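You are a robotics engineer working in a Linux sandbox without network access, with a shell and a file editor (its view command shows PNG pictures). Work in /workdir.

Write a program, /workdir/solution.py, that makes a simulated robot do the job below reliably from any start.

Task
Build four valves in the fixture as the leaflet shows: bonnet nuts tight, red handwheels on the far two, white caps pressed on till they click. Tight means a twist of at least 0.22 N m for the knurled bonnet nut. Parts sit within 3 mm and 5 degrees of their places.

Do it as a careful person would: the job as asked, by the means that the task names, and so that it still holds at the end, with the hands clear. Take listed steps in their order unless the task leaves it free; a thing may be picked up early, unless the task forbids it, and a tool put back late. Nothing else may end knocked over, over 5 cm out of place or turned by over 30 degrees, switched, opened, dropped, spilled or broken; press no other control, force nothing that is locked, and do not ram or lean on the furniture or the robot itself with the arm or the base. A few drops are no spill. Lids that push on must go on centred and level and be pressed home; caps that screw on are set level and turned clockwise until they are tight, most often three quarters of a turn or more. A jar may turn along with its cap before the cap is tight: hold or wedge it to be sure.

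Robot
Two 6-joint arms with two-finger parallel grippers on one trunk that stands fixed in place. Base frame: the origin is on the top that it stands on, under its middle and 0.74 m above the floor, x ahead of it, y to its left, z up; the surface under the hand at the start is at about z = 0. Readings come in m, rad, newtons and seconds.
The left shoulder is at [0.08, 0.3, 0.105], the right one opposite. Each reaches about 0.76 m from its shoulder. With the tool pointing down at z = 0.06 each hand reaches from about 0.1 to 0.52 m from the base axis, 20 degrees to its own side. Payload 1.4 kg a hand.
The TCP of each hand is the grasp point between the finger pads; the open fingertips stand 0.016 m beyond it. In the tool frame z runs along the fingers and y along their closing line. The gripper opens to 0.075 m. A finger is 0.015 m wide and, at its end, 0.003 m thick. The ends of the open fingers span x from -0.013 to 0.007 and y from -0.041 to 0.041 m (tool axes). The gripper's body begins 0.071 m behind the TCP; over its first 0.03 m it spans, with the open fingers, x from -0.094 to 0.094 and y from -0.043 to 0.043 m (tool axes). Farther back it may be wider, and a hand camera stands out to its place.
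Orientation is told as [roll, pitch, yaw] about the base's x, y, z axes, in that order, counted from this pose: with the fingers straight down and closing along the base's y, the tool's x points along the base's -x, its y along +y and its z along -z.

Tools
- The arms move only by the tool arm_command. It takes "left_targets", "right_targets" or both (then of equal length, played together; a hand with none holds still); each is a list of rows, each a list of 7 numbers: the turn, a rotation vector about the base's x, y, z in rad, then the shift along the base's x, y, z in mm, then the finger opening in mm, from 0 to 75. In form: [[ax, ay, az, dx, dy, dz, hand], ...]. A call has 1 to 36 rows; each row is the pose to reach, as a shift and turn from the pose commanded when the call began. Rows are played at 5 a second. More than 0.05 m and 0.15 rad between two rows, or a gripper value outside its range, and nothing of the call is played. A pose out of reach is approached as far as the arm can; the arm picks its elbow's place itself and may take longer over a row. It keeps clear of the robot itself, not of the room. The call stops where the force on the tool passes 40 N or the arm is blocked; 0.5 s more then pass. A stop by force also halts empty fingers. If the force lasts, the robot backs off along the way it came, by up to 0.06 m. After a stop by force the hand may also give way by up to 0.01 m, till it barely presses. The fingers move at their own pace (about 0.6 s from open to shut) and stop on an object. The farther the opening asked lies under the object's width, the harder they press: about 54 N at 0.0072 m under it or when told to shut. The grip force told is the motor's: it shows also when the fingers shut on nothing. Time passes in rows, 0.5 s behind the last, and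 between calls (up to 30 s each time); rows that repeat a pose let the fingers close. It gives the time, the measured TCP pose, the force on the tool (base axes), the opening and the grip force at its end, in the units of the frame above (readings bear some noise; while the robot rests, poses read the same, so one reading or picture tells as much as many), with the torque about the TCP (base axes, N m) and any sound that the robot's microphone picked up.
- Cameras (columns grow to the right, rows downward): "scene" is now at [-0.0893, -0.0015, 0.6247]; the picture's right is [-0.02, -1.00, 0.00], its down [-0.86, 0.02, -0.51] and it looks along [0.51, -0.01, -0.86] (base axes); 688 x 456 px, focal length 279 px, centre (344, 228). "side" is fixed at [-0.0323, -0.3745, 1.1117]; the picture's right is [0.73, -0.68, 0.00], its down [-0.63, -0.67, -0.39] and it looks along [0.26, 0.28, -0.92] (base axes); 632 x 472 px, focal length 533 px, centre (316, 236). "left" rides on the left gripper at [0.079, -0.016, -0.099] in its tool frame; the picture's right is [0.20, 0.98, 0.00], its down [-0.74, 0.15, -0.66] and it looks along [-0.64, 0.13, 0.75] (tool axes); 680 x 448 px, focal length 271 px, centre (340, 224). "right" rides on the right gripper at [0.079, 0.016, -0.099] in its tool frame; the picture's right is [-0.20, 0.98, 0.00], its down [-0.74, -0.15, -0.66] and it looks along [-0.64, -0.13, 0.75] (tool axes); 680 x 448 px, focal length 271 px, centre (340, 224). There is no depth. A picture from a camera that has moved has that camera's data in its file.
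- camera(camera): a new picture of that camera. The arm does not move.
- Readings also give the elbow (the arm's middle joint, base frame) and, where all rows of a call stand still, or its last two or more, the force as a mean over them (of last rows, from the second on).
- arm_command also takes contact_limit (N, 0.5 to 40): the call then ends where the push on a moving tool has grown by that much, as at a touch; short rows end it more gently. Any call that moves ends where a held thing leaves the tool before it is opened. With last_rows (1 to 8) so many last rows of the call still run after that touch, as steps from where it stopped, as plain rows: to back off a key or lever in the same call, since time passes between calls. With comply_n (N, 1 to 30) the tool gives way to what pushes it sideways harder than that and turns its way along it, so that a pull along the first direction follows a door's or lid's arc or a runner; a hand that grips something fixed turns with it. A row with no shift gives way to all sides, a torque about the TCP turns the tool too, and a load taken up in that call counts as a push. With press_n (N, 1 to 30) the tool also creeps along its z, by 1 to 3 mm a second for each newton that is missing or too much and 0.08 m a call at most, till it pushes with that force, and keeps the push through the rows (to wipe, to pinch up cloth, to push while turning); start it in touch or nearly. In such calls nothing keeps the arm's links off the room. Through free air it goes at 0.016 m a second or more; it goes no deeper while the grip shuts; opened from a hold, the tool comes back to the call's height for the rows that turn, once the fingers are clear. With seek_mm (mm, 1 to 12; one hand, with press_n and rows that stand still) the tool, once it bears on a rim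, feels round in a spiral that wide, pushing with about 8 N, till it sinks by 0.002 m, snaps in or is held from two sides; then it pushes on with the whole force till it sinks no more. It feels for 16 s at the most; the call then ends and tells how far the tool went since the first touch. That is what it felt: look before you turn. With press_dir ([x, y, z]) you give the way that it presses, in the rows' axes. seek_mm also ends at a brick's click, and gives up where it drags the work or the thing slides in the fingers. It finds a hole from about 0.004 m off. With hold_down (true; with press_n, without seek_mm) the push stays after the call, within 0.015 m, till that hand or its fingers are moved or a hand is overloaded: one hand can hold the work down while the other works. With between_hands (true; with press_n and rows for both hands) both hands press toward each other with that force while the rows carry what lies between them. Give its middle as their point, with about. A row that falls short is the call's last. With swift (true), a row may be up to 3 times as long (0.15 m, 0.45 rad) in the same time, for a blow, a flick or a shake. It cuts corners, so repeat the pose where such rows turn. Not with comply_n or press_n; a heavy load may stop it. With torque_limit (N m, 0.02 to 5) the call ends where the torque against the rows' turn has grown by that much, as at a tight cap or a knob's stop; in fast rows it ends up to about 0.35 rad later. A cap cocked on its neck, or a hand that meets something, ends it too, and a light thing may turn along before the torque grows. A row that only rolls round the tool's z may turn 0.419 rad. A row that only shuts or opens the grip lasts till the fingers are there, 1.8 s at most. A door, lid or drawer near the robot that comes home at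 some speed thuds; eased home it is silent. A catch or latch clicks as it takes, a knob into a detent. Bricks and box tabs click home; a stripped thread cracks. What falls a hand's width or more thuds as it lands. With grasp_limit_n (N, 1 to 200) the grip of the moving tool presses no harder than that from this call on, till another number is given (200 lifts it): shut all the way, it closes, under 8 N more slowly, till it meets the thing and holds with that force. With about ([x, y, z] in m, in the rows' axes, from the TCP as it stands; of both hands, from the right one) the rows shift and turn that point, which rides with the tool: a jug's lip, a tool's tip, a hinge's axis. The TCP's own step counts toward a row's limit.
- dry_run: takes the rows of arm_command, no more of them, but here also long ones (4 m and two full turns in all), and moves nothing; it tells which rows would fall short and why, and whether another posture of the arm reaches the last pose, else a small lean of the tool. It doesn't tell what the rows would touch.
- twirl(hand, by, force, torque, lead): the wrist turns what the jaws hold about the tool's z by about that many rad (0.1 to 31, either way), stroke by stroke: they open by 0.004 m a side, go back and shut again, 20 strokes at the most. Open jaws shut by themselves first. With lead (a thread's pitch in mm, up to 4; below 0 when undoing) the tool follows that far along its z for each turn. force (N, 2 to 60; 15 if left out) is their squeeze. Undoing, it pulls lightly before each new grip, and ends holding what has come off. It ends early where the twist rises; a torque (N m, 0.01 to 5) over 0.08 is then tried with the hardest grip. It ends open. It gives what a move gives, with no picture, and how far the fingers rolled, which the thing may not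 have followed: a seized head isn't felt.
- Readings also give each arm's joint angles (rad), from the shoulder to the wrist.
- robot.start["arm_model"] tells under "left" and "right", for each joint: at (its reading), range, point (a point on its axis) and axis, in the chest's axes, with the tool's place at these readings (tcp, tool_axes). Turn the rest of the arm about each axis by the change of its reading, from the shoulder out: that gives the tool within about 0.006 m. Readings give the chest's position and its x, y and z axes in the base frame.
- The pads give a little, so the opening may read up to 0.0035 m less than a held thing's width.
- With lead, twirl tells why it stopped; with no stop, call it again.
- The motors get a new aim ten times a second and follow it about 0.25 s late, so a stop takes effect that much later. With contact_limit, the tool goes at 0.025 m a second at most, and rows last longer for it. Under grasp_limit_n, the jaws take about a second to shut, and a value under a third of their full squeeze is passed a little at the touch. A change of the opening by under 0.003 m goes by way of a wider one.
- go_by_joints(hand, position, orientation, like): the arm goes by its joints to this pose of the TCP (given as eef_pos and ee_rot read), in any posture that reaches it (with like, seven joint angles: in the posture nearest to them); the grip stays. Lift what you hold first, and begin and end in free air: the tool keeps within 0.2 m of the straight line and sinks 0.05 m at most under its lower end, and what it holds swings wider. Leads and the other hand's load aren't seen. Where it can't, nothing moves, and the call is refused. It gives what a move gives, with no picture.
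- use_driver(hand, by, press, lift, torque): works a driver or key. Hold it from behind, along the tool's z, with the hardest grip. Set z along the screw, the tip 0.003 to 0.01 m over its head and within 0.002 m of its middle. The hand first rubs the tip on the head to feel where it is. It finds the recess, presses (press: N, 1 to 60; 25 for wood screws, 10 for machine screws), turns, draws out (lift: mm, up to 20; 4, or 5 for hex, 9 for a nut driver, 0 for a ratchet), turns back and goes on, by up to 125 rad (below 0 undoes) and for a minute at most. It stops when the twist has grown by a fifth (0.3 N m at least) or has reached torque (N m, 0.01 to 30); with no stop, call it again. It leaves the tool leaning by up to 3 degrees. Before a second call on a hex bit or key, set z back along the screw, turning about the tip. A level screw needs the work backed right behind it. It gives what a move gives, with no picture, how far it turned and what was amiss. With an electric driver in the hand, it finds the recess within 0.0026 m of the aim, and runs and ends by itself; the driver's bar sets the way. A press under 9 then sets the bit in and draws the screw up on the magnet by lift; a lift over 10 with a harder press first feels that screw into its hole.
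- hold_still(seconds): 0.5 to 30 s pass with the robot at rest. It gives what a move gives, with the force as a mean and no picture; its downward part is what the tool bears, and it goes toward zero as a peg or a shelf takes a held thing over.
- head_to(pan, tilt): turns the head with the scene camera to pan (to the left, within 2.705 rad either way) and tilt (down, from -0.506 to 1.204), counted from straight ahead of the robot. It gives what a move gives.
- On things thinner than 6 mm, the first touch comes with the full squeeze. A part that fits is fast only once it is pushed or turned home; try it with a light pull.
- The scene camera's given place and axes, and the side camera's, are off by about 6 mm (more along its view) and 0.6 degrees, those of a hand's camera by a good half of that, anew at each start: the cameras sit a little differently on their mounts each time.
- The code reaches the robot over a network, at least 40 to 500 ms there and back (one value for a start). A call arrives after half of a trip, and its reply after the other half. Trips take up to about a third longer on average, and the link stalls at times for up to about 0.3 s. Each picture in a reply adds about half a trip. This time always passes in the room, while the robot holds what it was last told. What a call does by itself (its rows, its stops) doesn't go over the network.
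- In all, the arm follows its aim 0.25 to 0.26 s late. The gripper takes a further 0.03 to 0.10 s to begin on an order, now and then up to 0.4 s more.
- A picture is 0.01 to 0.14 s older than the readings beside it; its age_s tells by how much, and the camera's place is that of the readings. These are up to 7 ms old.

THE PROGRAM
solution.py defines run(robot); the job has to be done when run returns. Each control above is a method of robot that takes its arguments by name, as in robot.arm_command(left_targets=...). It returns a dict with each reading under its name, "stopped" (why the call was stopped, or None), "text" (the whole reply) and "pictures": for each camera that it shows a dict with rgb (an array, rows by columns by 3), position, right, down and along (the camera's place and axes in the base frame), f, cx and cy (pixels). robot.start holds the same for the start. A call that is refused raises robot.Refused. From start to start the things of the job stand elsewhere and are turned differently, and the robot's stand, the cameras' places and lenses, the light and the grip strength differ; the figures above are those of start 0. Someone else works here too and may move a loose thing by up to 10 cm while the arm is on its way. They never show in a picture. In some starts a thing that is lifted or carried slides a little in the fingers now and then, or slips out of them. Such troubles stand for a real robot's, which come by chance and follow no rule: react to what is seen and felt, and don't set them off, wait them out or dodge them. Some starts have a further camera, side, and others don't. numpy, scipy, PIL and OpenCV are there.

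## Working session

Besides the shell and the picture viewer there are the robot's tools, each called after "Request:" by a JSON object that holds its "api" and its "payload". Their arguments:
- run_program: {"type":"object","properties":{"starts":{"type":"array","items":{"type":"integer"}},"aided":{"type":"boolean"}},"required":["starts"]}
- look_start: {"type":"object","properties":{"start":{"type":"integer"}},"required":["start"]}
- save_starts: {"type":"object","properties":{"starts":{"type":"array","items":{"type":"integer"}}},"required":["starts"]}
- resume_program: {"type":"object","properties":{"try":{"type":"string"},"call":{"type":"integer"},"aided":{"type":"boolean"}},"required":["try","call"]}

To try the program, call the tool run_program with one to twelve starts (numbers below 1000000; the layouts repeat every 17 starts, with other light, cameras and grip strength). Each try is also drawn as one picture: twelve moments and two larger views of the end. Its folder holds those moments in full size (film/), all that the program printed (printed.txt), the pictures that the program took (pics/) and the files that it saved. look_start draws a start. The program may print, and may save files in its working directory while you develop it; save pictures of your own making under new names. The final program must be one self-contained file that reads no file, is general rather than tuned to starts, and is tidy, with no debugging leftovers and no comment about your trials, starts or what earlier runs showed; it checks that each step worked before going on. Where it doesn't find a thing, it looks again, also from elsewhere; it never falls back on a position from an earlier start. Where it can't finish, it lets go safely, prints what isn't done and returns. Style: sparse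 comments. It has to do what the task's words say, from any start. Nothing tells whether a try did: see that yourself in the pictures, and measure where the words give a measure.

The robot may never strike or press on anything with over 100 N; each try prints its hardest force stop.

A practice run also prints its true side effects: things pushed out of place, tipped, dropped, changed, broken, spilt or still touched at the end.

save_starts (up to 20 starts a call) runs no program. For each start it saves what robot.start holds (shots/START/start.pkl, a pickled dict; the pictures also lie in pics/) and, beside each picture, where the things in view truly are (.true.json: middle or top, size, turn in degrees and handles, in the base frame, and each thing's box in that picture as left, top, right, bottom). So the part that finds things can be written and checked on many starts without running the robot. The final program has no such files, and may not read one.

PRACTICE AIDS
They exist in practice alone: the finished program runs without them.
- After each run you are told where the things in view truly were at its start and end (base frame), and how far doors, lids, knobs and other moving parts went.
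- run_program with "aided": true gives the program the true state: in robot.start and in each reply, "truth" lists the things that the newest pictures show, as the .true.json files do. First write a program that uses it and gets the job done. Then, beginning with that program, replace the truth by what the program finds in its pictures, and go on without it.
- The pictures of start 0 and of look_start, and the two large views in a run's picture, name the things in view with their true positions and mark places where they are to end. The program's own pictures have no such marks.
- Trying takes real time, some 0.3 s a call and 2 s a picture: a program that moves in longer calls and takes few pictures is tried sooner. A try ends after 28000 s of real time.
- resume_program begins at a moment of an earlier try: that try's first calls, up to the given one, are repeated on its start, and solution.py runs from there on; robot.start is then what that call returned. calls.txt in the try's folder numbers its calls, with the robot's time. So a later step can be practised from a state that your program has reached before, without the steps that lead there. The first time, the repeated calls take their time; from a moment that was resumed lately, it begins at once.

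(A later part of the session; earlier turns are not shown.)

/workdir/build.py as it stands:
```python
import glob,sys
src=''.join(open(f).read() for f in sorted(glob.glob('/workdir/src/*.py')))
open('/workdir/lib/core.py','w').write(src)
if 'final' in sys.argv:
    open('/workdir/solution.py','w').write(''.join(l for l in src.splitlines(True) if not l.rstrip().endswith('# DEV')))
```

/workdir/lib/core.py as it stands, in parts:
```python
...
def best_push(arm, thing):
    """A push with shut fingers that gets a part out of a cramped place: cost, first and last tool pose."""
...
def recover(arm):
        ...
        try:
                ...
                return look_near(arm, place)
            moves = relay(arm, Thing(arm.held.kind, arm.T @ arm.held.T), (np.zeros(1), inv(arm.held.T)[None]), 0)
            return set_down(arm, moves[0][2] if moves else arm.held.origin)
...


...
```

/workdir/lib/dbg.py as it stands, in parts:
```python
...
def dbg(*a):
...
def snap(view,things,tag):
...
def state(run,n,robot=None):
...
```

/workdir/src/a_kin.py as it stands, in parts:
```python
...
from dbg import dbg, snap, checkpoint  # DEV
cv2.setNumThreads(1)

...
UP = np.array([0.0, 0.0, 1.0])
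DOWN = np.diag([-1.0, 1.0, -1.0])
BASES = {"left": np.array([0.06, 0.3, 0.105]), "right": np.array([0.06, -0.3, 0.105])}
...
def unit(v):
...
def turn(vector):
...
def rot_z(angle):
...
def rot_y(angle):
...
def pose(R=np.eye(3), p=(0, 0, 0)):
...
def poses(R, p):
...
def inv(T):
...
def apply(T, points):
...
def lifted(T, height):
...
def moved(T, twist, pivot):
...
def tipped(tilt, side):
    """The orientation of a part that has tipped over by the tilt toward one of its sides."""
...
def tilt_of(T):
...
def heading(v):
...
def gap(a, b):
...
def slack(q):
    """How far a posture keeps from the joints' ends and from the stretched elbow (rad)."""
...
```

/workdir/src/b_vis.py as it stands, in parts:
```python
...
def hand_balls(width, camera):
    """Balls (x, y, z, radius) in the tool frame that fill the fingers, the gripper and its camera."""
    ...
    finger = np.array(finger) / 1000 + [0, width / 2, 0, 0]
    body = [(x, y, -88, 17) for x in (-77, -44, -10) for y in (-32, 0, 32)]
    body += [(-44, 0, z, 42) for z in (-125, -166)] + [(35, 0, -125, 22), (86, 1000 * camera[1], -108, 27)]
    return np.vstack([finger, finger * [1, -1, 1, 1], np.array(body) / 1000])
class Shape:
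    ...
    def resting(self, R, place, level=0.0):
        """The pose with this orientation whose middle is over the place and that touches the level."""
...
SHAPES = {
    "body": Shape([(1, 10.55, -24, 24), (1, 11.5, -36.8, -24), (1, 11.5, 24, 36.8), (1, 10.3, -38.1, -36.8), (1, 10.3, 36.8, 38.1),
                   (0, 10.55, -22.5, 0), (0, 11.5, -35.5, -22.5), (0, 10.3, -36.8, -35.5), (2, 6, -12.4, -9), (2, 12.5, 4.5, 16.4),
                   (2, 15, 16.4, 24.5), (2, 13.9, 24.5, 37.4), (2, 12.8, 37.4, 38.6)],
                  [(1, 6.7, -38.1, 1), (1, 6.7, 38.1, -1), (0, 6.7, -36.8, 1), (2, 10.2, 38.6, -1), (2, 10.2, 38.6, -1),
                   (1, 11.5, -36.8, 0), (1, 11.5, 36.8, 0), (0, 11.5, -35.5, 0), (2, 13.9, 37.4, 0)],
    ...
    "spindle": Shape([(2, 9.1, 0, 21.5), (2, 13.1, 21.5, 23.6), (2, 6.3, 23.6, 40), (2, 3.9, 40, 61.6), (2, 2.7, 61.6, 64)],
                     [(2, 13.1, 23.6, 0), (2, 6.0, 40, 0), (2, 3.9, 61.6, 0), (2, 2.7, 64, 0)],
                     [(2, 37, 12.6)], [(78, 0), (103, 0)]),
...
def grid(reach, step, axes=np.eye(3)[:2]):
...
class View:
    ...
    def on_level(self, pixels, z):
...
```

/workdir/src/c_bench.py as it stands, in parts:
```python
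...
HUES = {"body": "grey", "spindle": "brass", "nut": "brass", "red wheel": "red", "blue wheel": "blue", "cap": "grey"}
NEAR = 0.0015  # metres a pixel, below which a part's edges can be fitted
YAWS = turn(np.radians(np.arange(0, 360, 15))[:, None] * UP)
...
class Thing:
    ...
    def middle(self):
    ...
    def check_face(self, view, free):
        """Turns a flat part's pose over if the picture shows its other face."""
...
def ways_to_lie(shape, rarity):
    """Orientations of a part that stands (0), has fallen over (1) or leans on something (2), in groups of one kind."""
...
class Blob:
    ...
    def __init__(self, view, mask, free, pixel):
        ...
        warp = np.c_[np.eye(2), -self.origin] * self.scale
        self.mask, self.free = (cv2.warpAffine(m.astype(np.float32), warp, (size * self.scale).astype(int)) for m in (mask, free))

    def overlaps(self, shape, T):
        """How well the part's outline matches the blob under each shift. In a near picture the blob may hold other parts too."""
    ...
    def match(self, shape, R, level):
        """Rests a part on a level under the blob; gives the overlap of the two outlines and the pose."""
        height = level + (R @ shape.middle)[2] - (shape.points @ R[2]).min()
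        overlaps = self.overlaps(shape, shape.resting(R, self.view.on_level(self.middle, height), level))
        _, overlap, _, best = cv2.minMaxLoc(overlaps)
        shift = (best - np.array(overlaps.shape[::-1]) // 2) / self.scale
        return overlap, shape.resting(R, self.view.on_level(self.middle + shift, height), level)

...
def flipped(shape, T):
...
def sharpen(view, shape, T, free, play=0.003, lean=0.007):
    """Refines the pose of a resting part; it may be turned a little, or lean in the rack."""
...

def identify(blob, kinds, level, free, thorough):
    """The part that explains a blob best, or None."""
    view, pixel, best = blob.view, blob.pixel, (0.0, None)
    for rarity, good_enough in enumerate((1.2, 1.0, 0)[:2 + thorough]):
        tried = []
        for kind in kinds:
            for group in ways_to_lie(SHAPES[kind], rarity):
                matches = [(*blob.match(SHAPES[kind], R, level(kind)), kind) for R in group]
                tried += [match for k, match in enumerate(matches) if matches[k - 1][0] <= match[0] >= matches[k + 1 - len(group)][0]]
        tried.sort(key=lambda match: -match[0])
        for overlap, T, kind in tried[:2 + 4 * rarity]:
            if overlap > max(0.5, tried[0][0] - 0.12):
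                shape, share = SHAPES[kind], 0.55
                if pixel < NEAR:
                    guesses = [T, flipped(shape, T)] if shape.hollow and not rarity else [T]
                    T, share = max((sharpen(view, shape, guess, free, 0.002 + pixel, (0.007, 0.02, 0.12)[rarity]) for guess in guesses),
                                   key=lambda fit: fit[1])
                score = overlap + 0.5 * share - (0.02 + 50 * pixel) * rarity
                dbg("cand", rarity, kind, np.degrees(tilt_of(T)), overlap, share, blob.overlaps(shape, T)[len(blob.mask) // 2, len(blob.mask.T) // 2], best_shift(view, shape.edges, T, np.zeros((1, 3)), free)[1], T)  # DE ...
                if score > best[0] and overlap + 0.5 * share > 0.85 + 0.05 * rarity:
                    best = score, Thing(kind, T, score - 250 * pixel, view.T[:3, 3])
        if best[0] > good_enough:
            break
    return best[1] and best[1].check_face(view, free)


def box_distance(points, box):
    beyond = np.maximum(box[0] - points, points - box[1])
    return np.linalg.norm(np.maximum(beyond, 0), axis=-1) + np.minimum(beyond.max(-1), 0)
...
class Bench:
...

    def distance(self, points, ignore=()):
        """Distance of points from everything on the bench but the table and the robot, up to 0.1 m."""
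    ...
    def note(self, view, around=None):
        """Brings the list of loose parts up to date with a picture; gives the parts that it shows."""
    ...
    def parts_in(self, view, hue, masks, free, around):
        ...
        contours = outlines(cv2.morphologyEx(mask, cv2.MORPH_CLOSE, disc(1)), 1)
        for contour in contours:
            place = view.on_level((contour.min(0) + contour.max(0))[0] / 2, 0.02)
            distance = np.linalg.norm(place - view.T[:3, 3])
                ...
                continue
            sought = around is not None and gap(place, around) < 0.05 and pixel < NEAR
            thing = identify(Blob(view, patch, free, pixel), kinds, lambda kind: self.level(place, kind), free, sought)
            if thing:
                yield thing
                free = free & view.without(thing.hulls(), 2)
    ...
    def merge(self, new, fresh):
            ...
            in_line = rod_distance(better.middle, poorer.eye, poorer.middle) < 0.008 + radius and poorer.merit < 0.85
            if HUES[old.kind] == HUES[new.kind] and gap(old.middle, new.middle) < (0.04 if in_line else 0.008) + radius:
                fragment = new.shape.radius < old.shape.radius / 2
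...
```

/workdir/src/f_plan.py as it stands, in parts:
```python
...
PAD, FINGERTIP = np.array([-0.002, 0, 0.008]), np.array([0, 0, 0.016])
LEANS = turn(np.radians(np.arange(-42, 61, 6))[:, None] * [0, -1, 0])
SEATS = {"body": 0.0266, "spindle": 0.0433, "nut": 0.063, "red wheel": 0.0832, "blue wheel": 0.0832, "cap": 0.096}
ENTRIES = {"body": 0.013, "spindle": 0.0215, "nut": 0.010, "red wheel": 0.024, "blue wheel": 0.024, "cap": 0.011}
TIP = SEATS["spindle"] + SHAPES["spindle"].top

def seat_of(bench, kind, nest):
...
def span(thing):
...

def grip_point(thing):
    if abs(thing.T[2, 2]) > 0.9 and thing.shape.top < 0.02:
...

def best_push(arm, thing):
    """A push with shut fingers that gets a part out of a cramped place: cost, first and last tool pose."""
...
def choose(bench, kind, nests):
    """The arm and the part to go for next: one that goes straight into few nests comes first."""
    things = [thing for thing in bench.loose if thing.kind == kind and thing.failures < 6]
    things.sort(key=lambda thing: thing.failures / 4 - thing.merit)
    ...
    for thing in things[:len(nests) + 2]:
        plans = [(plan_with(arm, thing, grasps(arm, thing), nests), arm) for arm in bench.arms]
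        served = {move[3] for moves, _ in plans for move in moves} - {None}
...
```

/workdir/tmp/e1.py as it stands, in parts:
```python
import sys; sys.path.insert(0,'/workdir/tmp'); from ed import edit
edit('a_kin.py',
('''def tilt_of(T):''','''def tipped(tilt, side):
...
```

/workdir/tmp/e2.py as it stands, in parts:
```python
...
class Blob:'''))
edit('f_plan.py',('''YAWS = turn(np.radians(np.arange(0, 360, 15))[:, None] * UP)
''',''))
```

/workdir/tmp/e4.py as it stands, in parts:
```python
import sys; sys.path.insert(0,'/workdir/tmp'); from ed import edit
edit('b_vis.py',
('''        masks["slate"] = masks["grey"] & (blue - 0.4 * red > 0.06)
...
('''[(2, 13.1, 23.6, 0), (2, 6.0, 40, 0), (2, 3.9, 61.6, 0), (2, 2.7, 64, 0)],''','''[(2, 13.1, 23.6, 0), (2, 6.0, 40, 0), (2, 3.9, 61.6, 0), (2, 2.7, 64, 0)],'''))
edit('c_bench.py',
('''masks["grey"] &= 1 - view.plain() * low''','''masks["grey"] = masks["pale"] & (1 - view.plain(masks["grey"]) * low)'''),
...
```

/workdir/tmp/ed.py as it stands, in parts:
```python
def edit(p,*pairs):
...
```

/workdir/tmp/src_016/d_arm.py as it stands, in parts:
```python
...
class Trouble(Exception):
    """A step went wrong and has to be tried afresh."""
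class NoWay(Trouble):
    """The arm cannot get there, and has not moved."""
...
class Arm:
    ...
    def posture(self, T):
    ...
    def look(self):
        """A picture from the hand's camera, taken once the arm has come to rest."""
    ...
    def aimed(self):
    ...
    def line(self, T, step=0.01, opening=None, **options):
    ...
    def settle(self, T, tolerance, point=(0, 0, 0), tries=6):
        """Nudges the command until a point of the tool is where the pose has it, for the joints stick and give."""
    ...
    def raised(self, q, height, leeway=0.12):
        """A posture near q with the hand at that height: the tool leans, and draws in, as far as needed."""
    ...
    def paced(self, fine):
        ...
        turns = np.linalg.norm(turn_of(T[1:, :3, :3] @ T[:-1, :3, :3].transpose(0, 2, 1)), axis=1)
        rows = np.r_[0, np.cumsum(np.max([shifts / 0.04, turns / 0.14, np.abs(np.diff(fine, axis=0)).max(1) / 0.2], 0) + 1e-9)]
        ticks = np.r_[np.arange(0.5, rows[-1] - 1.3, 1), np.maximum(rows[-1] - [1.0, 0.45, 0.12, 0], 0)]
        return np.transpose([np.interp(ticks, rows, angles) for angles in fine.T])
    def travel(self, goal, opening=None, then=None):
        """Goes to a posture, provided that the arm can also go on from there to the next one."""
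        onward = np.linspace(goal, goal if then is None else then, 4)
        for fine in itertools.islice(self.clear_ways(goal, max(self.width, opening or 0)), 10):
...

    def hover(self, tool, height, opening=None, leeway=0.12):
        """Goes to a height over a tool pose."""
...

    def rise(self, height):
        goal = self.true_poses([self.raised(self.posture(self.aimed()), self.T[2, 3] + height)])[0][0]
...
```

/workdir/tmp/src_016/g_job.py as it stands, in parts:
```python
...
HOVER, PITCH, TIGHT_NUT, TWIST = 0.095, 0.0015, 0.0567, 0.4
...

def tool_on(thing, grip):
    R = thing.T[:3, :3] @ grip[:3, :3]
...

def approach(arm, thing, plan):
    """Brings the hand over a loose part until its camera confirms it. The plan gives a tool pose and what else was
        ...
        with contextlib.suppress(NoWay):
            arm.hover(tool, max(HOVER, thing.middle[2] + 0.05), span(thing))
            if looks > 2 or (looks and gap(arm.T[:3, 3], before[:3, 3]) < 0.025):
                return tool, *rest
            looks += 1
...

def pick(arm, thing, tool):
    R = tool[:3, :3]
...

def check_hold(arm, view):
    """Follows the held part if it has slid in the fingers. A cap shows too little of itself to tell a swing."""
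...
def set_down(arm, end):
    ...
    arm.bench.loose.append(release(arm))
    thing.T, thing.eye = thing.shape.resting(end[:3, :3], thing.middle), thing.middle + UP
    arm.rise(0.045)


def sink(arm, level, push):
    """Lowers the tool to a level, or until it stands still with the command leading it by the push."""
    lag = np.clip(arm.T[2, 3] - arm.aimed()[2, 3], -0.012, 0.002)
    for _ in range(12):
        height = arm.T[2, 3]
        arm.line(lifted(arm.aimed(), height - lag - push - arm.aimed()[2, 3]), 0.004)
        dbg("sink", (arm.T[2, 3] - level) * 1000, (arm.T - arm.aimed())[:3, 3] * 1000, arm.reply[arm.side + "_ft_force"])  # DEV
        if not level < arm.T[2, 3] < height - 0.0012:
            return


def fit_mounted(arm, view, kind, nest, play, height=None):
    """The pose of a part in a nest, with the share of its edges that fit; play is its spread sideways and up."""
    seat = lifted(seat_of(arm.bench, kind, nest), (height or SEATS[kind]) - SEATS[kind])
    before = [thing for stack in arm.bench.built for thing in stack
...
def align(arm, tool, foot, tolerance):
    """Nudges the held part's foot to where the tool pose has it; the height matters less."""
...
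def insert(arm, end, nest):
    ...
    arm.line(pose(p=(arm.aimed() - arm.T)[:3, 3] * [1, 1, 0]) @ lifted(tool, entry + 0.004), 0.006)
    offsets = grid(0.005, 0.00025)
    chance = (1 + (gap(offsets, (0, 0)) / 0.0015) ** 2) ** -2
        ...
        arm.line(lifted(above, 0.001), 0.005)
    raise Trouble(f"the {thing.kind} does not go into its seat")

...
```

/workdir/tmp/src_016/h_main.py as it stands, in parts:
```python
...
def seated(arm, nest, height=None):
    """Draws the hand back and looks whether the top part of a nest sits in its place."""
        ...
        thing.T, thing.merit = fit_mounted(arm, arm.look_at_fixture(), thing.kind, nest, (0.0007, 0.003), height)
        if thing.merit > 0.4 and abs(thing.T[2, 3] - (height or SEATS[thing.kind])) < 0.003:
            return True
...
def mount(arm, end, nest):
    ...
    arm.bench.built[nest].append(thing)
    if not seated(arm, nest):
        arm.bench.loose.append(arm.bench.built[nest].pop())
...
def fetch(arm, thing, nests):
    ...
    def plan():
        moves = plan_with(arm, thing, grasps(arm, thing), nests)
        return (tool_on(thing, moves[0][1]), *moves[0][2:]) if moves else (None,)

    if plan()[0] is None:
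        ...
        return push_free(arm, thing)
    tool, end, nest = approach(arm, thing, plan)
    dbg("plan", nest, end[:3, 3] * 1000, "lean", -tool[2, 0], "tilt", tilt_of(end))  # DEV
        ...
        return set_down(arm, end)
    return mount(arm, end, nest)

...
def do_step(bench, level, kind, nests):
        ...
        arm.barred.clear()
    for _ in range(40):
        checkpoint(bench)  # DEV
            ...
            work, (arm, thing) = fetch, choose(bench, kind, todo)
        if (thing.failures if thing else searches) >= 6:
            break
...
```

```bash
cd /workdir; cat > tmp/e5.py <<'E'
import sys; sys.path.insert(0,'/workdir/tmp'); from ed import edit
edit('b_vis.py',
('''[(2, 13.1, 23.6, 0), (2, 6.0, 40, 0), (2, 3.9, 61.6, 0), (2, 2.7, 64, 0)],''','''[(2, 9.1, 0.7, 0), (2, 13.1, 23.6, 0), (2, 6.0, 40, 0), (2, 3.9, 61.6, 0), (2, 2.7, 64, 0)],'''),
('''    body = [(x, y, -88, 17) for x in (-77, -44, -10) for y in (-32, 0, 32)]
''','''    body = [(x, y, -88, 17) for x in (-77, -44, -10) for y in (-32, 0, 32)] + [(-90, y, -75, 4) for y in (-36, 36)]
'''))
edit('c_bench.py',
('def identify(','def box_distance','''def identify(blob, kinds, level, free, thorough):
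    """The part that explains a blob best, or None."""
    view, pixel, best = blob.view, blob.pixel, (0.0, None)
    for rarity, good_enough in enumerate((1.23, 0.97, 0)[:2 + thorough]):
        tried = []
        for kind in kinds:
            for group in ways_to_lie(SHAPES[kind], rarity):
                matches = [(*blob.match(SHAPES[kind], R, level(kind)), kind) for R in group]
                tried += [match for k, match in enumerate(matches) if matches[k - 1][0] <= match[0] >= matches[k + 1 - len(group)][0]]
        tried.sort(key=lambda match: -match[0])
        for overlap, T, kind in tried[:2 + 5 * rarity]:
            if overlap > max(0.5, tried[0][0] - 0.12):
                shape, share = SHAPES[kind], 0.55
                if pixel < NEAR:
                    guesses = [T, flipped(shape, T)] if shape.hollow and not rarity else [T]
                    T, share = max((sharpen(view, shape, guess, free, 0.0015 + pixel, (0.007, 0.02, 0.12)[rarity]) for guess in guesses),
                                   key=lambda fit: fit[1])
                    overlap = blob.overlaps(shape, T)[blob.centre]
                score = 0.75 * (overlap + share) - (0.02 + 40 * pixel) * rarity
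                dbg("cand", rarity, kind, np.degrees(tilt_of(T)), overlap, share) if VERBOSE else 0  # DEV
                if score > best[0] and overlap + share > 1.13 + 0.05 * rarity:
                    best = score, Thing(kind, T, score - 250 * pixel, view.T[:3, 3])
        if best[0] > good_enough:
            break
    return best[1] and best[1].check_face(view, free)


'''),
('''for m in (mask, free))
''','''for m in (mask, free))
        self.centre = tuple(np.array(self.mask.shape) // 2)
'''),
('''        overlaps = self.overlaps(shape, shape.resting''','''        return overlap, shape''','''        _, overlap, _, best = cv2.minMaxLoc(self.overlaps(shape, shape.resting(R, self.view.on_level(self.middle, height), level)))
        shift = np.subtract(best, self.centre[::-1]) / self.scale
'''),
('''        for contour in contours:
            place''','''        whole = len(contours)
        for k, contour in enumerate(contours):
            place'''),
('''            if thing:
                yield thing''','''            if thing and (k < whole or thing.merit > 0.85):
                yield thing'''),
('gap(place, around) < 0.05 and pixel < NEAR','gap(place, around) < 0.05 and pixel < 0.001'),
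('''            if HUES[old.kind] == HUES[new.kind] and gap(''','''            neighbours = old.kind == new.kind and gap(old.eye, new.eye) == 0
            if HUES[old.kind] == HUES[new.kind] and not neighbours and gap('''),
('''    def distance(self, points, ignore=()):''','''    def grounded(self, view, thing):
        """An upright part's pose, moved along the line of sight onto what it stands on: its size tells its distance poorly."""
        sight = unit(view.T[:3, 3] - apply(thing.T, UP * thing.shape.grip))
        level = self.level(thing.middle, thing.kind)
        height = apply(thing.T, UP * thing.shape.foot)[2] - level
        sure = thing.upright and level == 0 and sight[2] > 0.4 and -0.008 < height < 0.004
        return pose(p=-sight / sight[2] * height * sure) @ thing.T

    def distance(self, points, ignore=()):'''))
edit('a_kin.py',('cv2.setNumThreads(1)','VERBOSE = False  # DEV\ncv2.setNumThreads(1)'))
edit('d_arm.py',
('''        rows = np.r_[0, np.cumsum(np.max([shifts / 0.04, turns / 0.14, np.abs(np.diff(fine, axis=0)).max(1) / 0.2], 0) + 1e-9)]
''','''        stride = 0.018 if self.held else 0.04
        rows = np.r_[0, np.cumsum(np.max([shifts / stride, turns / 0.14, np.abs(np.diff(fine, axis=0)).max(1) / 0.2], 0) + 1e-9)]
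'''),
('''        onward = np.linspace(goal''','''        if slack(goal) < -0.01:
            raise NoWay("the place is out of reach")
        onward = np.linspace(goal'''))
edit('f_plan.py',
('LEANS = ','SEATS','LEANS = turn(np.arange(-8, 11)[:, None] * np.pi / 32 * np.array([0, -1, 0]))\n'),
('"cap": 0.096}','"cap": 0.0965}'),
('def grip_point(','def best_push','''def grip_point(thing, grip, approach):
    """Where the pads go for one of a part's grips, coming along the given directions."""
    axis, place, _ = grip
    if thing.upright:
        point = apply(thing.T, axis * place)
        return np.r_[point[:2], max(point[2], 0.013)]
    point = apply(thing.T, UP * 0.0075 if thing.shape.hollow else axis * place)
    return point + approach * max(0.0125 - point[2], 0) / approach[..., 2:]


def grip_of(shape, hold):
    return min(shape.grips, key=lambda grip: np.linalg.norm(grip[0] * grip[1] - apply(hold, PAD)))


def hold_costs(arm, tools, width, rise, ignore, extra=0.0, limit=None):
    """What speaks against each tool pose; infinite where it, or the way up from it, is blocked or out of reach. With a limit,
    only so many of the likeliest are examined."""
    low, high = arm.posture(tools), arm.posture(lifted(tools, rise))
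    reach, costs = np.minimum(slack(low), slack(high)), np.full(len(tools), np.inf)
    rough = extra + ((tools[:, 2, 0] + 0.19) / 0.25) ** 2 + low[:, 5] ** 2 / 8 + 0.04 / np.maximum(reach, 1e-4)
    balls = hand_balls(width, arm.mount[:, 3])
    height = (tools[:, 2, :3] @ balls[:, :3].T - balls[:, 3]).min(1) + tools[:, 2, 3]
    good = (reach > 0.025) & (np.abs(tools[:, 2, 1]) < 0.3) & (height > 0) & np.isfinite(rough)
    for q in arm.barred:
        good &= np.abs((low - q) * [2, 2, 2, 1, 1, 0.5]).max(1) > 0.15
    good = np.flatnonzero(good)[np.argsort(rough[good])[:limit]]
    if len(good):
        room, _, apart = np.minimum(arm.room(low[good], width, ignore), arm.room(high[good], width, ignore))
        cost = rough[good] + 0.015 / np.maximum(room, 1e-4) + (np.maximum(0.065 - apart, 0) / 0.01) ** 2
        costs[good] = np.where((room > 0.002) & (apart > 0.01), cost, np.inf)
    return costs


def fingers_free(shape, holds, width):
    """Whether, in each hold, nothing wider than the gripped place comes between the fingers."""
    x, y, z = np.einsum("npi,nij->jnp", shape.points - holds[:, None, :3, 3], holds[:, :3, :3])
    return ~((np.abs(y) > width / 2 + 0.002) & (z < 0.018) & (x < 0.009) & (x > 0.81 * z - 0.021)).any(1)


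def grasps(arm, thing):
    """Ways to take a loose part, cheapest first: costs, and holds (tool poses in the part's frame)."""
    tools, extra = [], []
    for k, grip in enumerate(thing.shape.grips[:1 if thing.upright else None]):
        axis = thing.T[:3, :3] @ grip[0]
        yaws = rot_z(heading(thing.T[:, 1])) @ YAWS if abs(axis[2]) > 0.93 else rot_z(heading(axis)) @ YAWS[::12]
        R = (yaws[:, None] @ LEANS @ DOWN).reshape(-1, 3, 3)
        tools.append(poses(R, grip_point(thing, grip, R[:, :, 2]) - R @ PAD))
        cost = 0.1 * (1 - R[:, :, 1] @ arm.T[:3, 1]) + (R[:, :, 1] @ axis / 0.1) ** 2 + 5 * (k > 0)
        extra.append(np.where(thing.upright or fingers_free(thing.shape, inv(thing.T) @ tools[-1], grip[2]), cost, np.inf))
    tools = np.vstack(tools)
    costs = hold_costs(arm, tools, span(thing), 0.012, [thing], np.hstack(extra))
    order = np.argsort(costs)[:np.isfinite(costs).sum()]
    if thing.shape.round:
        order = order[np.sort(np.unique(np.round(thing.T[:3, 2] @ tools[order, :3, :3] / 0.07), axis=0, return_index=True)[1])]
    return costs[order], inv(thing.T) @ tools[order]


def into_nest(arm, thing, costs, holds, nest):
    """The cheapest move that brings a part into a nest: cost, hold, the part's final pose, nest."""
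    ends = seat_of(arm.bench, thing.kind, nest) @ poses(YAWS if thing.shape.round else YAWS[:1], (0, 0, 0))
    tools = (ends @ holds[:, None]).reshape(-1, 4, 4)
    extra = np.where(np.abs(tools[:, 2, 0] + 0.2) < 0.27, np.repeat(costs, len(ends)) / 2, np.inf)
    total = 2 * hold_costs(arm, tools, span(thing) - 0.006, ENTRIES[thing.kind] + 0.005, [thing] + arm.bench.built[nest], extra)
    k = total.argmin()
    return total[k], holds[k // len(ends)], ends[k % len(ends)], nest


def stages(thing, hold):
    """Orientations in which a part may be let go, with their costs: upright or so nearly that it tips upright, a stage nearer
    to that, or as it lies."""
    if thing.upright:
        return [(np.eye(3), 0)]
    shape, side = thing.shape, heading(hold[:, 2])
    sole = shape.points[shape.points[:, 2] < shape.foot + 0.0012]
    safe = np.arctan2((sole @ rot_z(side))[:, 0].max(), shape.middle[2] - shape.foot) / 2
    found = [(tipped(share * safe, side), cost) for share, cost in ((0, 0), (0.5, 4), (1, 10))]
    if shape.hollow and tilt_of(thing.T) > 2:
        found += [(tipped(tilt, side), cost) for tilt, cost in ((1.57, 40), (1.68, 46))]
    return found + [(thing.T[:3, :3], 100)]


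def free_spots(arm, thing, taker, count):
    """Places on the table, with their costs, that this arm and the one based at the taker reach easily."""
    spots = grid(0.56, 0.02) + [0.3, 0, 0.01]
    spots = spots[np.abs(spots[:, 0] - 0.28) < 0.21]
    room = arm.bench.distance(spots, [thing]) - thing.shape.radius
    costs = sum(((gap(spots, base) - 0.3) / 0.12) ** 2 for base in (taker, BASES[arm.side])) + 0.08 / np.maximum(room, 1e-4)
    costs += (np.maximum(np.abs(spots[:, 1]) - 0.3, 0) / 0.1) ** 2 + (np.maximum(0.12 - spots[:, 0], 0) / 0.02) ** 2
    costs[(room < 0.015) | (gap(spots, taker) > 0.46)] = np.inf
    for _ in range(count):
        spot, cost = spots[costs.argmin()], costs.min()
        costs[gap(spots, spot) < 0.05] = np.inf
        if np.isfinite(cost):
            yield spot, cost


def righting_costs(arm, thing, spot):
    """For each of the yaws, the cost of taking a part that lies at the spot from its top end, as is needed to stand it up."""
    R = (YAWS[:, None] @ rot_y(0.72) @ YAWS[::12] @ DOWN).reshape(-1, 3, 3)
    costs = hold_costs(arm, poses(R, spot + UP * 0.003 - R @ PAD), span(thing), 0.012, [thing]).reshape(-1, 2).min(1)
    return np.max([np.roll(costs, k) for k in (-1, 0, 1)], 0)


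def relay(arm, thing, costs, holds, nest):
    """The cheapest move to a place on the table from which a part can be taken on toward the nest, as a list of one or none."""
    shape, goal, moves = thing.shape, seat_of(arm.bench, thing.kind, nest), []
    taker = min(BASES.values(), key=lambda base: gap(base, goal[:3, 3])) if thing.upright else BASES[arm.side]
    ways = [(cost + extra, hold, R) for cost, hold in zip(costs[:120], holds) for R, extra in stages(thing, hold) if R[2] @ hold[:3, 2] < -0.45]
    if not ways:
        return []
    costs, holds, R = (np.repeat(column, len(YAWS), 0) for column in zip(*ways))
    R = np.tile(YAWS, (len(ways), 1, 1)) @ R
    ends = poses(R, np.c_[-(R @ shape.middle)[:, :2], np.repeat([-(shape.points @ way[2][2]).min() for way in ways], len(YAWS))])
    yaws, tops = (np.arctan2(R[:, 1, k], R[:, 0, k]) for k in (0, 2))
    for spot, cost in free_spots(arm, thing, taker, 5 if thing.upright else 14):
        easiest = heading(spot - taker) - heading(goal[:3, 3] - taker) + heading(goal[:, 0])
        onward = np.arccos(np.cos(yaws - easiest)) * (not shape.round)
        if not thing.upright:
            lying = np.minimum(righting_costs(arm, thing, spot), 60)[np.round(tops / np.radians(15)).astype(int)]
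            onward = np.where(R[:, 2, 2] < 0.78, lying, onward)
        there = pose(p=spot * [1, 1, 0]) @ ends
        total = hold_costs(arm, there @ holds, span(thing), 0.012, [thing], costs + onward + cost, 400)
        k = total.argmin()
        if np.isfinite(total[k]):
            moves.append((20 + total[k] + 10 * gap(BASES[arm.side], arm.bench.fixture[:3, 3]), holds[k], there[k], None))
    return sorted(moves, key=lambda move: move[0])[:1]


def plan_with(arm, thing, nests):
    """Moves, cheapest first: into each nest that the arm can serve, else to a better place on the table."""
    costs, holds = grasps(arm, thing)
    moves = [into_nest(arm, thing, costs, holds, nest) for nest in nests if len(holds) and thing.upright]
    return sorted((move for move in moves if np.isfinite(move[0])), key=lambda move: move[0]) or relay(arm, thing, costs, holds, nests[0])


'''),
('plan_with(arm, thing, grasps(arm, thing), nests)','plan_with(arm, thing, nests)'),
('thing.failures < 6]','thing.failures < PATIENCE]'),
('TIP = SEATS','PATIENCE = 9\nTIP = SEATS'))
edit('g_job.py',
('def tool_on(','def approach','''def tool_on(thing, hold, R=None):
    R = thing.T[:3, :3] @ hold[:3, :3] if R is None else R
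    return pose(R, grip_point(thing, grip_of(thing.shape, hold), R[:, 2]) - R @ PAD)


def confirm(arm, thing):
    """Looks whether a loose part is still there, and notes where exactly. A pose that fits two pictures is kept."""
    before, view = Thing(thing.kind, thing.T), arm.look()
    place = thing.middle  # DEV
    seen = arm.bench.note(view, thing.middle)
    if thing in arm.bench.loose and not (thing in seen and thing.kind == before.kind and abs(thing.T[:, 2] @ before.T[:, 2]) > 0.95):
        T, share = sharpen(view, before.shape, before.T, view.free, 0.005)
        if share > max(0.6, sharpen(view, thing.shape, thing.T, view.free)[1] * (thing in seen)):
            thing.kind, thing.shape, thing.T, seen = before.kind, before.shape, T, [thing]
            thing.check_face(view, view.free)
    dbg("hover", before.kind, thing in seen, thing.kind, place * 1000, (thing.middle - place) * 1000, thing.merit, "tilt", np.degrees(tilt_of(thing.T)))  # DEV
    snap(view, seen, "hover")  # DEV
    return thing in seen and thing.kind == before.kind


'''),
('''            arm.hover(tool, max(HOVER, thing.middle[2] + 0.05), span(thing))
            if looks > 2 or (looks and gap(arm.T[:3, 3], before[:3, 3]) < 0.025):
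''','''            arm.hover(tool, max(HOVER, thing.middle[2] + 0.05), span(thing), back=0.04 * (not thing.upright))
            if looks > 2 or (looks and gap(arm.T[:3, 3], before[:3, 3]) < 0.025):
'''),
('def pick(','def check_hold','''def pick(arm, thing, hold):
    tool, top, lean = tool_on(thing, hold), thing.T[:3, 2], 0.007 if abs(thing.T[2, 2]) > 0.93 else 0.03
    axis, place, width = grip_of(thing.shape, hold)
    arm.line(lifted(tool, 0.012), 0.015)
    view = arm.look()
    T, share = sharpen(view, thing.shape, thing.T, view.free, 0.003, lean)
    dbg("close look", (T - thing.T)[:3, 3] * 1000, apply(T, thing.shape.points)[:, 2].min() * 1000, share)  # DEV
    snap(view, [Thing(thing.kind, T)], "close")  # DEV
    if share > 0.35:
        thing.T = T
    elif thing.upright:
        raise Trouble(f"the {thing.kind} is not between the fingers")
    if share > 0.5 and not thing.face_seen and thing.check_face(view, view.free).T[:3, 2] @ top < 0:
        raise Trouble(f"the {thing.kind} lies the other way round")
    thing.T = arm.bench.grounded(view, thing)
    tool = tool_on(thing, hold, tool[:3, :3])
    arm.line(pose(p=tool[:3, 3] - arm.T[:3, 3]) @ arm.aimed())
    arm.settle(tool, 0.0015, PAD, 3)
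    arm.grip(0)
    dbg("grip", arm.width * 1000, (arm.T - tool)[:3, 3] * 1000, arm.q)  # DEV
    if not 0.92 * width - 0.0012 < arm.width < 1.1 * width + 0.002:
        raise Trouble(f"the fingers did not close on the {thing.kind}")
    view = arm.look()
    across, point, axis = arm.T[:3, 1], apply(thing.T, axis * place), thing.T[:3, :3] @ axis
    thing.T = moved(thing.T, np.r_[np.cross(across, axis) * (across @ axis), -across * apply(inv(arm.T), point)[1]], point)
    T, share = sharpen(view, thing.shape, thing.T, view.free, 0.0015, lean)
    dbg("held", (T - thing.T)[:3, 3] * 1000, apply(T, thing.shape.points)[:, 2].min() * 1000, tilt_of(T), share)  # DEV
    if share > 0.4:
        thing.T = arm.bench.grounded(view, Thing(thing.kind, T))
    snap(view, [thing], "held")  # DEV
    arm.bench.loose.remove(thing)
    thing.origin, thing.T, arm.held = thing.T, inv(arm.T) @ thing.T, thing
    arm.rise(0.03)


'''),
('''    thing.T, thing.eye = thing.shape.resting(end[:3, :3], thing.middle), thing.middle + UP
''','''    R = turn(unit(np.cross(end[:3, 2], UP)) * tilt_of(end) * (end[2, 2] > 0.78)) @ end[:3, :3]
    thing.T, thing.eye, thing.face_seen = thing.shape.resting(R, thing.middle), thing.middle + UP, abs(R[2, 2]) < 0.5
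'''),
('def sink(','def fit_mounted','''def sink(arm, level, push):
    """Lowers the tool to a level, or until it stands still with the command leading it by the push. Gives its pose before
    the last step."""
    lag = np.clip(arm.T[2, 3] - arm.aimed()[2, 3], -0.012, 0.002)
    for k in range(12):
        before = arm.T
        arm.line(lifted(arm.aimed(), before[2, 3] - lag - push - arm.aimed()[2, 3]), 0.004)
        dbg("sink", (arm.T[2, 3] - level) * 1000, (arm.T - before)[:3, 3] * 1000, arm.reply[arm.side + "_ft_force"])  # DEV
        if not level < arm.T[2, 3] < before[2, 3] - 0.0012:
            break
    return before if k else arm.T


'''),
('    offsets = grid(0.005, 0.00025)','    raise Trouble(f"the {thing.kind} does not go','''    offsets, swerve = grid(0.005, 0.00025), np.zeros(3)
    chance = (1 + (gap(offsets @ rot_z(heading(tool[:, 0])) / [0.0017, 0.0013, 1], (0, 0))) ** 2) ** -2
    for k in range(30):
        aim = offsets[cv2.GaussianBlur(chance.reshape(41, 41), (0, 0), 2).argmax()]
        align(arm, pose(p=aim - swerve) @ lifted(tool, entry + 0.003), foot, 0.0007)
        above, start = arm.aimed(), apply(arm.T, foot)
        dbg("aligned", k, aim * 1000, (start - end[:3, 3]) * 1000)  # DEV
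        touch = apply(sink(arm, tool[2, 3] - 0.008, 0.008), foot)
        dbg("sunk", (apply(arm.T, foot) - end[:3, 3]) * 1000, (touch - end[:3, 3]) * 1000)  # DEV
        if apply(arm.T, foot)[2] - end[2, 3] < (0.008 if thing.kind == "body" else 0.005):
            return
        chance *= 1 - 0.9 * np.exp(-(gap(offsets, touch - end[:3, 3]) / 0.001) ** 4)
        swerve += ((touch - start) * [1, 1, 0] - swerve) / min(k + 2, 4)
        arm.line(lifted(above, 0.001), 0.005)
'''))
edit('d_arm.py',
('    def hover(','    def rise','''    def hover(self, tool, height, opening=None, leeway=0.12, back=0.0):
        """Goes to a height over a tool pose, or over a point so far behind it."""
        low, behind = self.posture([tool, tool @ pose(p=-UP * back)])
        if slack(low) < 0:
            raise NoWay("the place is out of reach")
        self.travel(self.raised(behind if slack(behind) > 0.02 else low, height, leeway), opening, low)

'''))
edit('h_main.py',
('''        moves = plan_with(arm, thing, grasps(arm, thing), nests)
        return (tool_on(thing, moves[0][1]), *moves[0][2:]) if moves else (None,)
''','''        moves = plan_with(arm, thing, nests)
        return (tool_on(thing, moves[0][1]), *moves[0][1:]) if moves else (None,)
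'''),
('    tool, end, nest = approach','    return mount(','''    tool, hold, end, nest = approach(arm, thing, plan)
    dbg("plan", nest, end[:3, 3] * 1000, "lean", -tool[2, 0], -(end @ hold)[2, 0], "tilt", np.degrees(tilt_of(thing.T)), np.degrees(tilt_of(end)))  # DEV
    pick(arm, thing, hold)
    if nest is None:
        thing.failures += 0.5
        return set_down(arm, end)
'''),
('    if not seated(arm, nest):','    if not (seated(arm, nest) or (thing.kind == "cap" and arm.clicked)):'),
('''SEATS[thing.kind])) < 0.003:''','''SEATS[thing.kind])) < 0.0035:'''),
('if (thing.failures if thing else searches) >= 6:','if thing.failures >= PATIENCE if thing else searches >= 6:'),
('for _ in range(40):','for _ in range(60):'))
E
python3 tmp/e5.py; python3 build.py; cat tmp/t3.py; cat tmp/t5.py
```

```text
import sys; sys.path[:0]=['/workdir/lib','/workdir']
from dbg import *
from core import *
from viz import *
from mont import mont
NAMES={'nickel-plated valve body':'body','valve spindle':'spindle','red handwheel':'red wheel','blue handwheel':'blue wheel','knurled bonnet nut':'nut','white spindle cap':'cap'}
def survey(run):
    L=load(run); r=Replay(L)
    arms=[Arm(r,s) for s in BASES]; b=open_bench(r,arms); views=[]
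    sc=Bench.note_rack(b,View(L[r.n][2]['pictures']['scene'])) if b.rack is None else 1
    for n in range(r.n+1,min(len(L),72)):
        name,kw,o=L[n]
        if name=='arm_command':
            for a in arms: a.read(o)
        if name=='camera':
            if kw['camera']=='scene': v=View(o['pictures']['scene'])
            else:
                a=arms[kw['camera']=='right']; r.n=n-1; v=a.look()
                if abs(a.q[1:5]-lookout(0)[1:5]).max()>0.08:
                    c=a.sight_fixture(v,True)
                    if c is not None: a.learn(c)
                    else: print('  no sight',n)
                    continue
            s=b.note(v); views.append((n,v,[Thing(t.kind,t.T,t.merit) for t in s]))
    return L,b,views,sc
if __name__=='__main__':
  for st in sys.argv[1:]:
    L,b,views,sc=survey('006_start'+st)
    tr=L[0][2]['truth']
    if isinstance(tr,dict): tr=sum(tr.values(),[])
    T=[(NAMES[t['name']],np.array(t['centre'])) for t in tr if t['name'] in NAMES]
    print(st,'rack',round(sc,2),b.leaflet is not None,[sum(t.kind==k for t in b.loose) for k in SHAPES])
    for k,p in T:
        if not any(t.kind==k and gap(t.middle,p)<0.03 for t in b.loose): print('   missed',k,p)
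    for t in b.loose:
        if not any(t.kind==k and gap(t.middle,p)<0.03 for k,p in T) and (t.kind not in('cap','nut')) or not t.upright: print('   extra',t.kind,t.middle.round(3),round(t.merit,2),round(tilt_of(t.T),2))
    pickle.dump((b,[(n,v.rgb,v.T,v.f,v.centre,s) for n,v,s in views]),open(f'tmp/sv{st}.pkl','wb'))
    cv2.imwrite(f'tmp/sv{st}.png',draw(views[2][1],b.loose,b))
import sys; sys.path[:0]=['/workdir/lib','/workdir']
from dbg import *
from core import *
for st in sys.argv[1:]:
    b=pickle.load(open(f'tmp/sv{st}.pkl','rb'))[0]
    for level,kind,nests in STEPS:
        t=time.time(); a,th=choose(b,kind,list(nests)); t=time.time()-t
        print(st,kind,round(t,2),a and a.side,[[(round(m[0]),m[3]) for m in plan_with(a,x,grasps(a,x),list(nests))[:1]] for x in b.loose if x.kind==kind for a in b.arms])
```

```bash
cd /workdir; python3 - <<'E'
import sys; sys.path.insert(0,'/workdir/tmp'); from ed import edit
edit('h_main.py',('(np.zeros(1), inv(arm.held.T)[None]), 0)','[0], [inv(arm.held.T)], 0)'))
E
python3 build.py; cat > tmp/p5.py <<'E'
import os; os.environ['OPENBLAS_NUM_THREADS']='1'
import sys; sys.path[:0]=['/workdir/lib','/workdir']
from dbg import *
from core import *
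rng=np.random.default_rng(int(sys.argv[1]))
for st in sys.argv[2:]:
  for kind,falls,n in (('body',[(46,0),(82,0),(122,135),(122,-135)],85),('spindle',[(78,0),(78,0),(103,0)],220),('nut',[(180,0)]*2,340),('blue wheel',[(180,0)],600),('cap',[(90,0),(180,0)],700)):
    for f in falls:
        b=state('015_start'+st,n); sh=SHAPES[kind]
        for a in b.arms: a.barred=[]
        while True:
            p=np.array([rng.uniform(0.08,0.48),rng.uniform(-0.45,0.45),0.01])
            t=Thing(kind,sh.resting(rot_z(rng.uniform(0,7))@tipped(*np.radians(f)),p))
            if b.distance(apply(t.T,sh.points)).min()>0.003 and 0.15<min(gap(p,x) for x in BASES.values())<0.45: break
        b.loose.append(t); out=[]; t0=time.time()
        for k in range(7):
            P=[(m[0],a.side,m) for a in b.arms for m in plan_with(a,t,[2])[:1]]
            if not P:
                c,f1,f2=min((best_push(a,t) for a in b.arms),key=lambda p:p[0])
                if f1 is None: out.append('STUCK'); break
                out.append('push'); t.T=pose(p=0.8*(f2-f1)[:3,3])@t.T; continue
            c,s,(_,hold,end,nest)=min(P,key=lambda p:p[0])
            out.append(f"{s[0]}{c:.0f}:{np.degrees(np.arcsin(-(t.T@hold)[2,0])):.0f}/{np.degrees(np.arcsin(-(end@hold)[2,0])):.0f}>{np.degrees(tilt_of(end)):.0f}")
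            if nest is not None: break
            R=turn(unit(np.cross(end[:3,2],UP))*tilt_of(end)*(end[2,2]>0.78))@end[:3,:3]; t.T=sh.resting(R,apply(end,sh.middle))
        print(st,kind,f[0],p[:2].round(2),*out,'%.1fs'%(time.time()-t0),flush=True)
E
python3 tmp/p5.py 0 1 7 > tmp/o1.txt 2>&1 & python3 tmp/p5.py 1 2 16 > tmp/o2.txt 2>&1; wait; cat tmp/o1.txt tmp/o2.txt
```

```text
1 body 46 [ 0.33 -0.21] r32:-11/35>0 r3:17/17>0 4.8s
1 body 82 [0.45 0.28] l134:11/11>82 l43:-22/60>0 l2:11/11>0 7.8s
1 body 122 [ 0.42 -0.42] r137:11/11>122 r136:11/11>122 r136:11/11>122 r136:11/11>122 r136:11/11>122 r136:11/11>122 r136:11/11>122 26.7s
1 body 122 [ 0.2  -0.07] r61:-39/60>23 r3:17/17>0 5.5s
1 spindle 78 [0.13 0.15] l41:-22/55>0 l1:11/11>0 3.4s
1 spindle 78 [ 0.33 -0.1 ] l45:45/-33>0 l1:11/11>0 2.8s
1 spindle 103 [ 0.36 -0.1 ] l51:45/-58>0 l1:11/11>0 2.7s
1 nut 180 [ 0.32 -0.15] r90:45/-45>90 r42:-28/46>16 r2:17/17>0 8.2s
1 nut 180 [ 0.44 -0.25] r90:45/-45>90 r42:-28/46>16 r2:17/17>0 5.9s
1 blue wheel 180 [ 0.21 -0.31] r96:-39/51>90 l41:45/-27>18 l1:11/11>0 6.9s
1 cap 90 [ 0.4  -0.24] r46:-22/43>25 l2:17/17>0 1.5s
1 cap 180 [ 0.24 -0.27] r89:45/-45>90 r43:-34/44>12 l2:17/17>0 5.7s
7 body 46 [ 0.31 -0.18] r33:39/-7>0 l2:11/11>0 5.0s
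7 body 82 [ 0.45 -0.35] r42:-22/60>0 r5:23/23>0 2.6s
7 body 122 [ 0.41 -0.02] l138:11/11>122 r138:11/11>122 r57:-39/60>23 r5:22/23>0 10.5s
7 body 122 [0.38 0.01] r138:11/11>122 r138:11/11>122 r138:11/11>122 r138:11/11>122 r138:11/11>122 r138:11/11>122 r138:11/11>122 19.8s
7 spindle 78 [ 0.22 -0.06] l38:45/-33>0 l1:11/11>0 5.1s
7 spindle 78 [ 0.3  -0.22] l39:39/-39>0 l1:11/11>0 4.7s
7 spindle 103 [ 0.44 -0.25] r135:0/-0>103 r50:45/-58>0 l1:11/11>0 3.3s
7 nut 180 [0.32 0.31] l92:45/-45>90 l42:-28/46>16 l1:11/11>0 5.1s
7 nut 180 [ 0.41 -0.08] r91:45/-45>90 r44:45/-29>16 l1:11/11>0 6.3s
7 blue wheel 180 [ 0.34 -0.2 ] r90:45/-45>90 r42:51/-21>18 l1:11/11>0 7.9s
7 cap 90 [ 0.46 -0.34] r132:11/11>90 r44:-34/44>12 l4:22/23>0 5.0s
7 cap 180 [ 0.1  -0.11] r90:45/-45>90 l42:45/-33>12 l1:11/11>0 8.6s
2 body 46 [ 0.46 -0.17] r33:39/-7>0 r2:11/11>0 6.6s
2 body 82 [0.21 0.26] l47:34/-48>0 l2:11/11>0 6.2s
2 body 122 [0.1  0.03] r139:11/11>122 r139:11/11>122 r139:11/11>122 r139:11/11>122 r139:11/11>122 r139:11/11>122 r139:11/11>122 24.0s
2 body 122 [ 0.32 -0.22] r139:11/11>122 r139:11/11>122 r139:11/11>122 r139:11/11>122 r139:11/11>122 r139:11/11>122 r139:11/11>122 20.5s
2 spindle 78 [ 0.39 -0.28] r48:-17/53>8 l1:11/11>0 1.2s
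2 spindle 78 [0.42 0.34] l40:45/-33>0 l1:11/11>0 2.0s
2 spindle 103 [ 0.19 -0.44] r49:-45/54>4 l1:11/11>0 1.5s
2 nut 180 [0.17 0.13] r91:45/-45>90 r42:-28/46>16 r2:11/11>0 8.7s
2 nut 180 [ 0.47 -0.31] r90:45/-45>90 r42:-28/46>16 r2:11/11>0 6.3s
2 blue wheel 180 [ 0.44 -0.07] r89:45/-45>90 r41:51/-21>18 r2:17/17>0 6.4s
2 cap 90 [0.41 0.35] l45:45/-33>12 l1:11/11>0 2.8s
2 cap 180 [ 0.41 -0.39] r88:45/-45>90 r43:-34/44>12 r2:17/17>0 5.0s
16 body 46 [0.12 0.12] l33:34/-12>0 l2:11/11>0 5.3s
16 body 82 [0.25 0.15] r41:-22/60>0 r2:11/11>0 5.6s
16 body 122 [0.31 0.31] l137:11/11>122 l137:11/11>122 l137:11/11>122 l137:11/11>122 l137:11/11>122 l137:11/11>122 l137:11/11>122 16.6s
16 body 122 [0.47 0.25] l137:11/11>122 l137:11/11>122 l137:11/11>122 l137:11/11>122 l137:11/11>122 l137:11/11>122 l137:11/11>122 17.8s
16 spindle 78 [0.36 0.  ] l46:22/-56>0 r1:11/11>0 2.1s
16 spindle 78 [0.28 0.26] l39:-22/56>0 r1:11/11>0 2.3s
16 spindle 103 [ 0.42 -0.34] r136:0/0>103 r49:45/-58>0 r1:11/11>0 3.4s
16 nut 180 [ 0.16 -0.1 ] l90:45/-45>90 l43:-28/46>16 r1:11/11>0 7.1s
16 nut 180 [0.33 0.17] l90:45/-45>90 l43:-28/46>16 r1:11/11>0 6.9s
16 blue wheel 180 [0.16 0.44] l91:45/-45>90 r40:51/-21>18 r1:11/11>0 5.3s
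16 cap 90 [0.22 0.13] r45:-22/43>25 r1:11/11>0 4.5s
16 cap 180 [0.23 0.  ] r89:45/-45>90 r42:45/-33>12 r1:11/11>0 6.4s
```

```bash
cd /workdir; python3 - <<'E'
import sys; sys.path.insert(0,'/workdir/tmp'); from ed import edit
edit('f_plan.py',('''    safe = np.arctan2''','''    if shape.hollow and''','''    tipping = np.arctan2((sole @ rot_z(side))[:, 0].max(), shape.middle[2] - shape.foot)
    found = [(tipped(share * tipping, side), cost) for share, cost in ((0, 0), (0.25, 4), (0.5, 10), (0.65, 16), (0.8, 26))]
'''))
E
python3 build.py; sed -i "s/for kind,falls,n in (\(.*\)):$/for kind,falls,n in eval(os.environ['K']) if 'K' in os.environ else (\1):/" tmp/p5.py; export K="[('body',[(122,135),(122,-135)]*3,85)]"; python3 tmp/p5.py 0 1 7 > tmp/o1.txt 2>&1 & python3 tmp/p5.py 1 2 16 > tmp/o2.txt 2>&1; wait; cat tmp/o1.txt tmp/o2.txt
```

```text
1 body 122 [ 0.33 -0.21] r67:-22/63>36 r3:17/17>0 4.4s
1 body 122 [0.45 0.28] l140:11/11>122 l74:-22/63>36 l2:11/11>0 8.0s
1 body 122 [ 0.42 -0.42] r137:11/11>122 r136:11/11>122 r136:11/11>122 r136:11/11>122 r136:11/11>122 r136:11/11>122 r136:11/11>122 25.4s
1 body 122 [ 0.2  -0.07] r61:-39/60>23 r3:17/17>0 6.4s
1 body 122 [0.13 0.15] r137:11/11>122 r136:11/11>122 r136:11/11>122 r136:11/11>122 r136:11/11>122 r136:11/11>122 r136:11/11>122 26.9s
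1 body 122 [ 0.36 -0.1 ] r137:11/11>122 r136:11/11>122 r136:11/11>122 r136:11/11>122 r136:11/11>122 r136:11/11>122 r136:11/11>122 23.0s
7 body 122 [0.37 0.02] r71:-22/63>36 r5:22/23>0 5.8s
7 body 122 [ 0.4  -0.24] r139:-11/-11>122 r59:-39/60>23 r5:22/23>0 5.9s
7 body 122 [ 0.31 -0.18] r60:-39/60>23 r5:22/23>0 3.6s
7 body 122 [ 0.41 -0.02] l138:11/11>122 l62:-34/59>30 l2:11/11>0 8.3s
7 body 122 [0.38 0.01] r138:11/11>122 r57:-39/60>23 r5:22/23>0 7.1s
7 body 122 [ 0.22 -0.06] l69:-22/63>36 l2:11/11>0 4.0s
2 body 122 [ 0.46 -0.17] r139:11/11>122 r139:11/11>122 r139:11/11>122 r139:11/11>122 r139:11/11>122 r139:11/11>122 r139:11/11>122 21.8s
2 body 122 [0.21 0.26] l74:-34/59>30 l2:11/11>0 4.0s
2 body 122 [0.1  0.03] r139:11/11>122 r139:11/11>122 r139:11/11>122 r139:11/11>122 r139:11/11>122 r139:11/11>122 r139:11/11>122 27.6s
2 body 122 [ 0.32 -0.22] r70:-22/63>36 r2:11/11>0 5.1s
2 body 122 [0.42 0.34] l139:11/11>122 l60:-39/60>23 l2:11/11>0 6.7s
2 body 122 [ 0.19 -0.44] r58:-39/60>23 r2:11/11>0 3.6s
16 body 122 [0.17 0.13] r137:11/11>122 l70:-22/63>36 l2:11/11>0 10.3s
16 body 122 [ 0.47 -0.31] r137:11/11>122 l68:-22/63>36 l2:11/11>0 6.2s
16 body 122 [0.41 0.35] l62:-39/60>23 l2:11/11>0 2.7s
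16 body 122 [ 0.36 -0.29] r137:11/11>122 l68:-22/63>36 l2:11/11>0 8.0s
16 body 122 [0.12 0.12] l74:-34/59>30 l2:11/11>0 4.0s
16 body 122 [0.43 0.12] l138:11/11>122 l137:11/11>122 l137:11/11>122 l137:11/11>122 l137:11/11>122 l137:11/11>122 l137:11/11>122 18.3s
```

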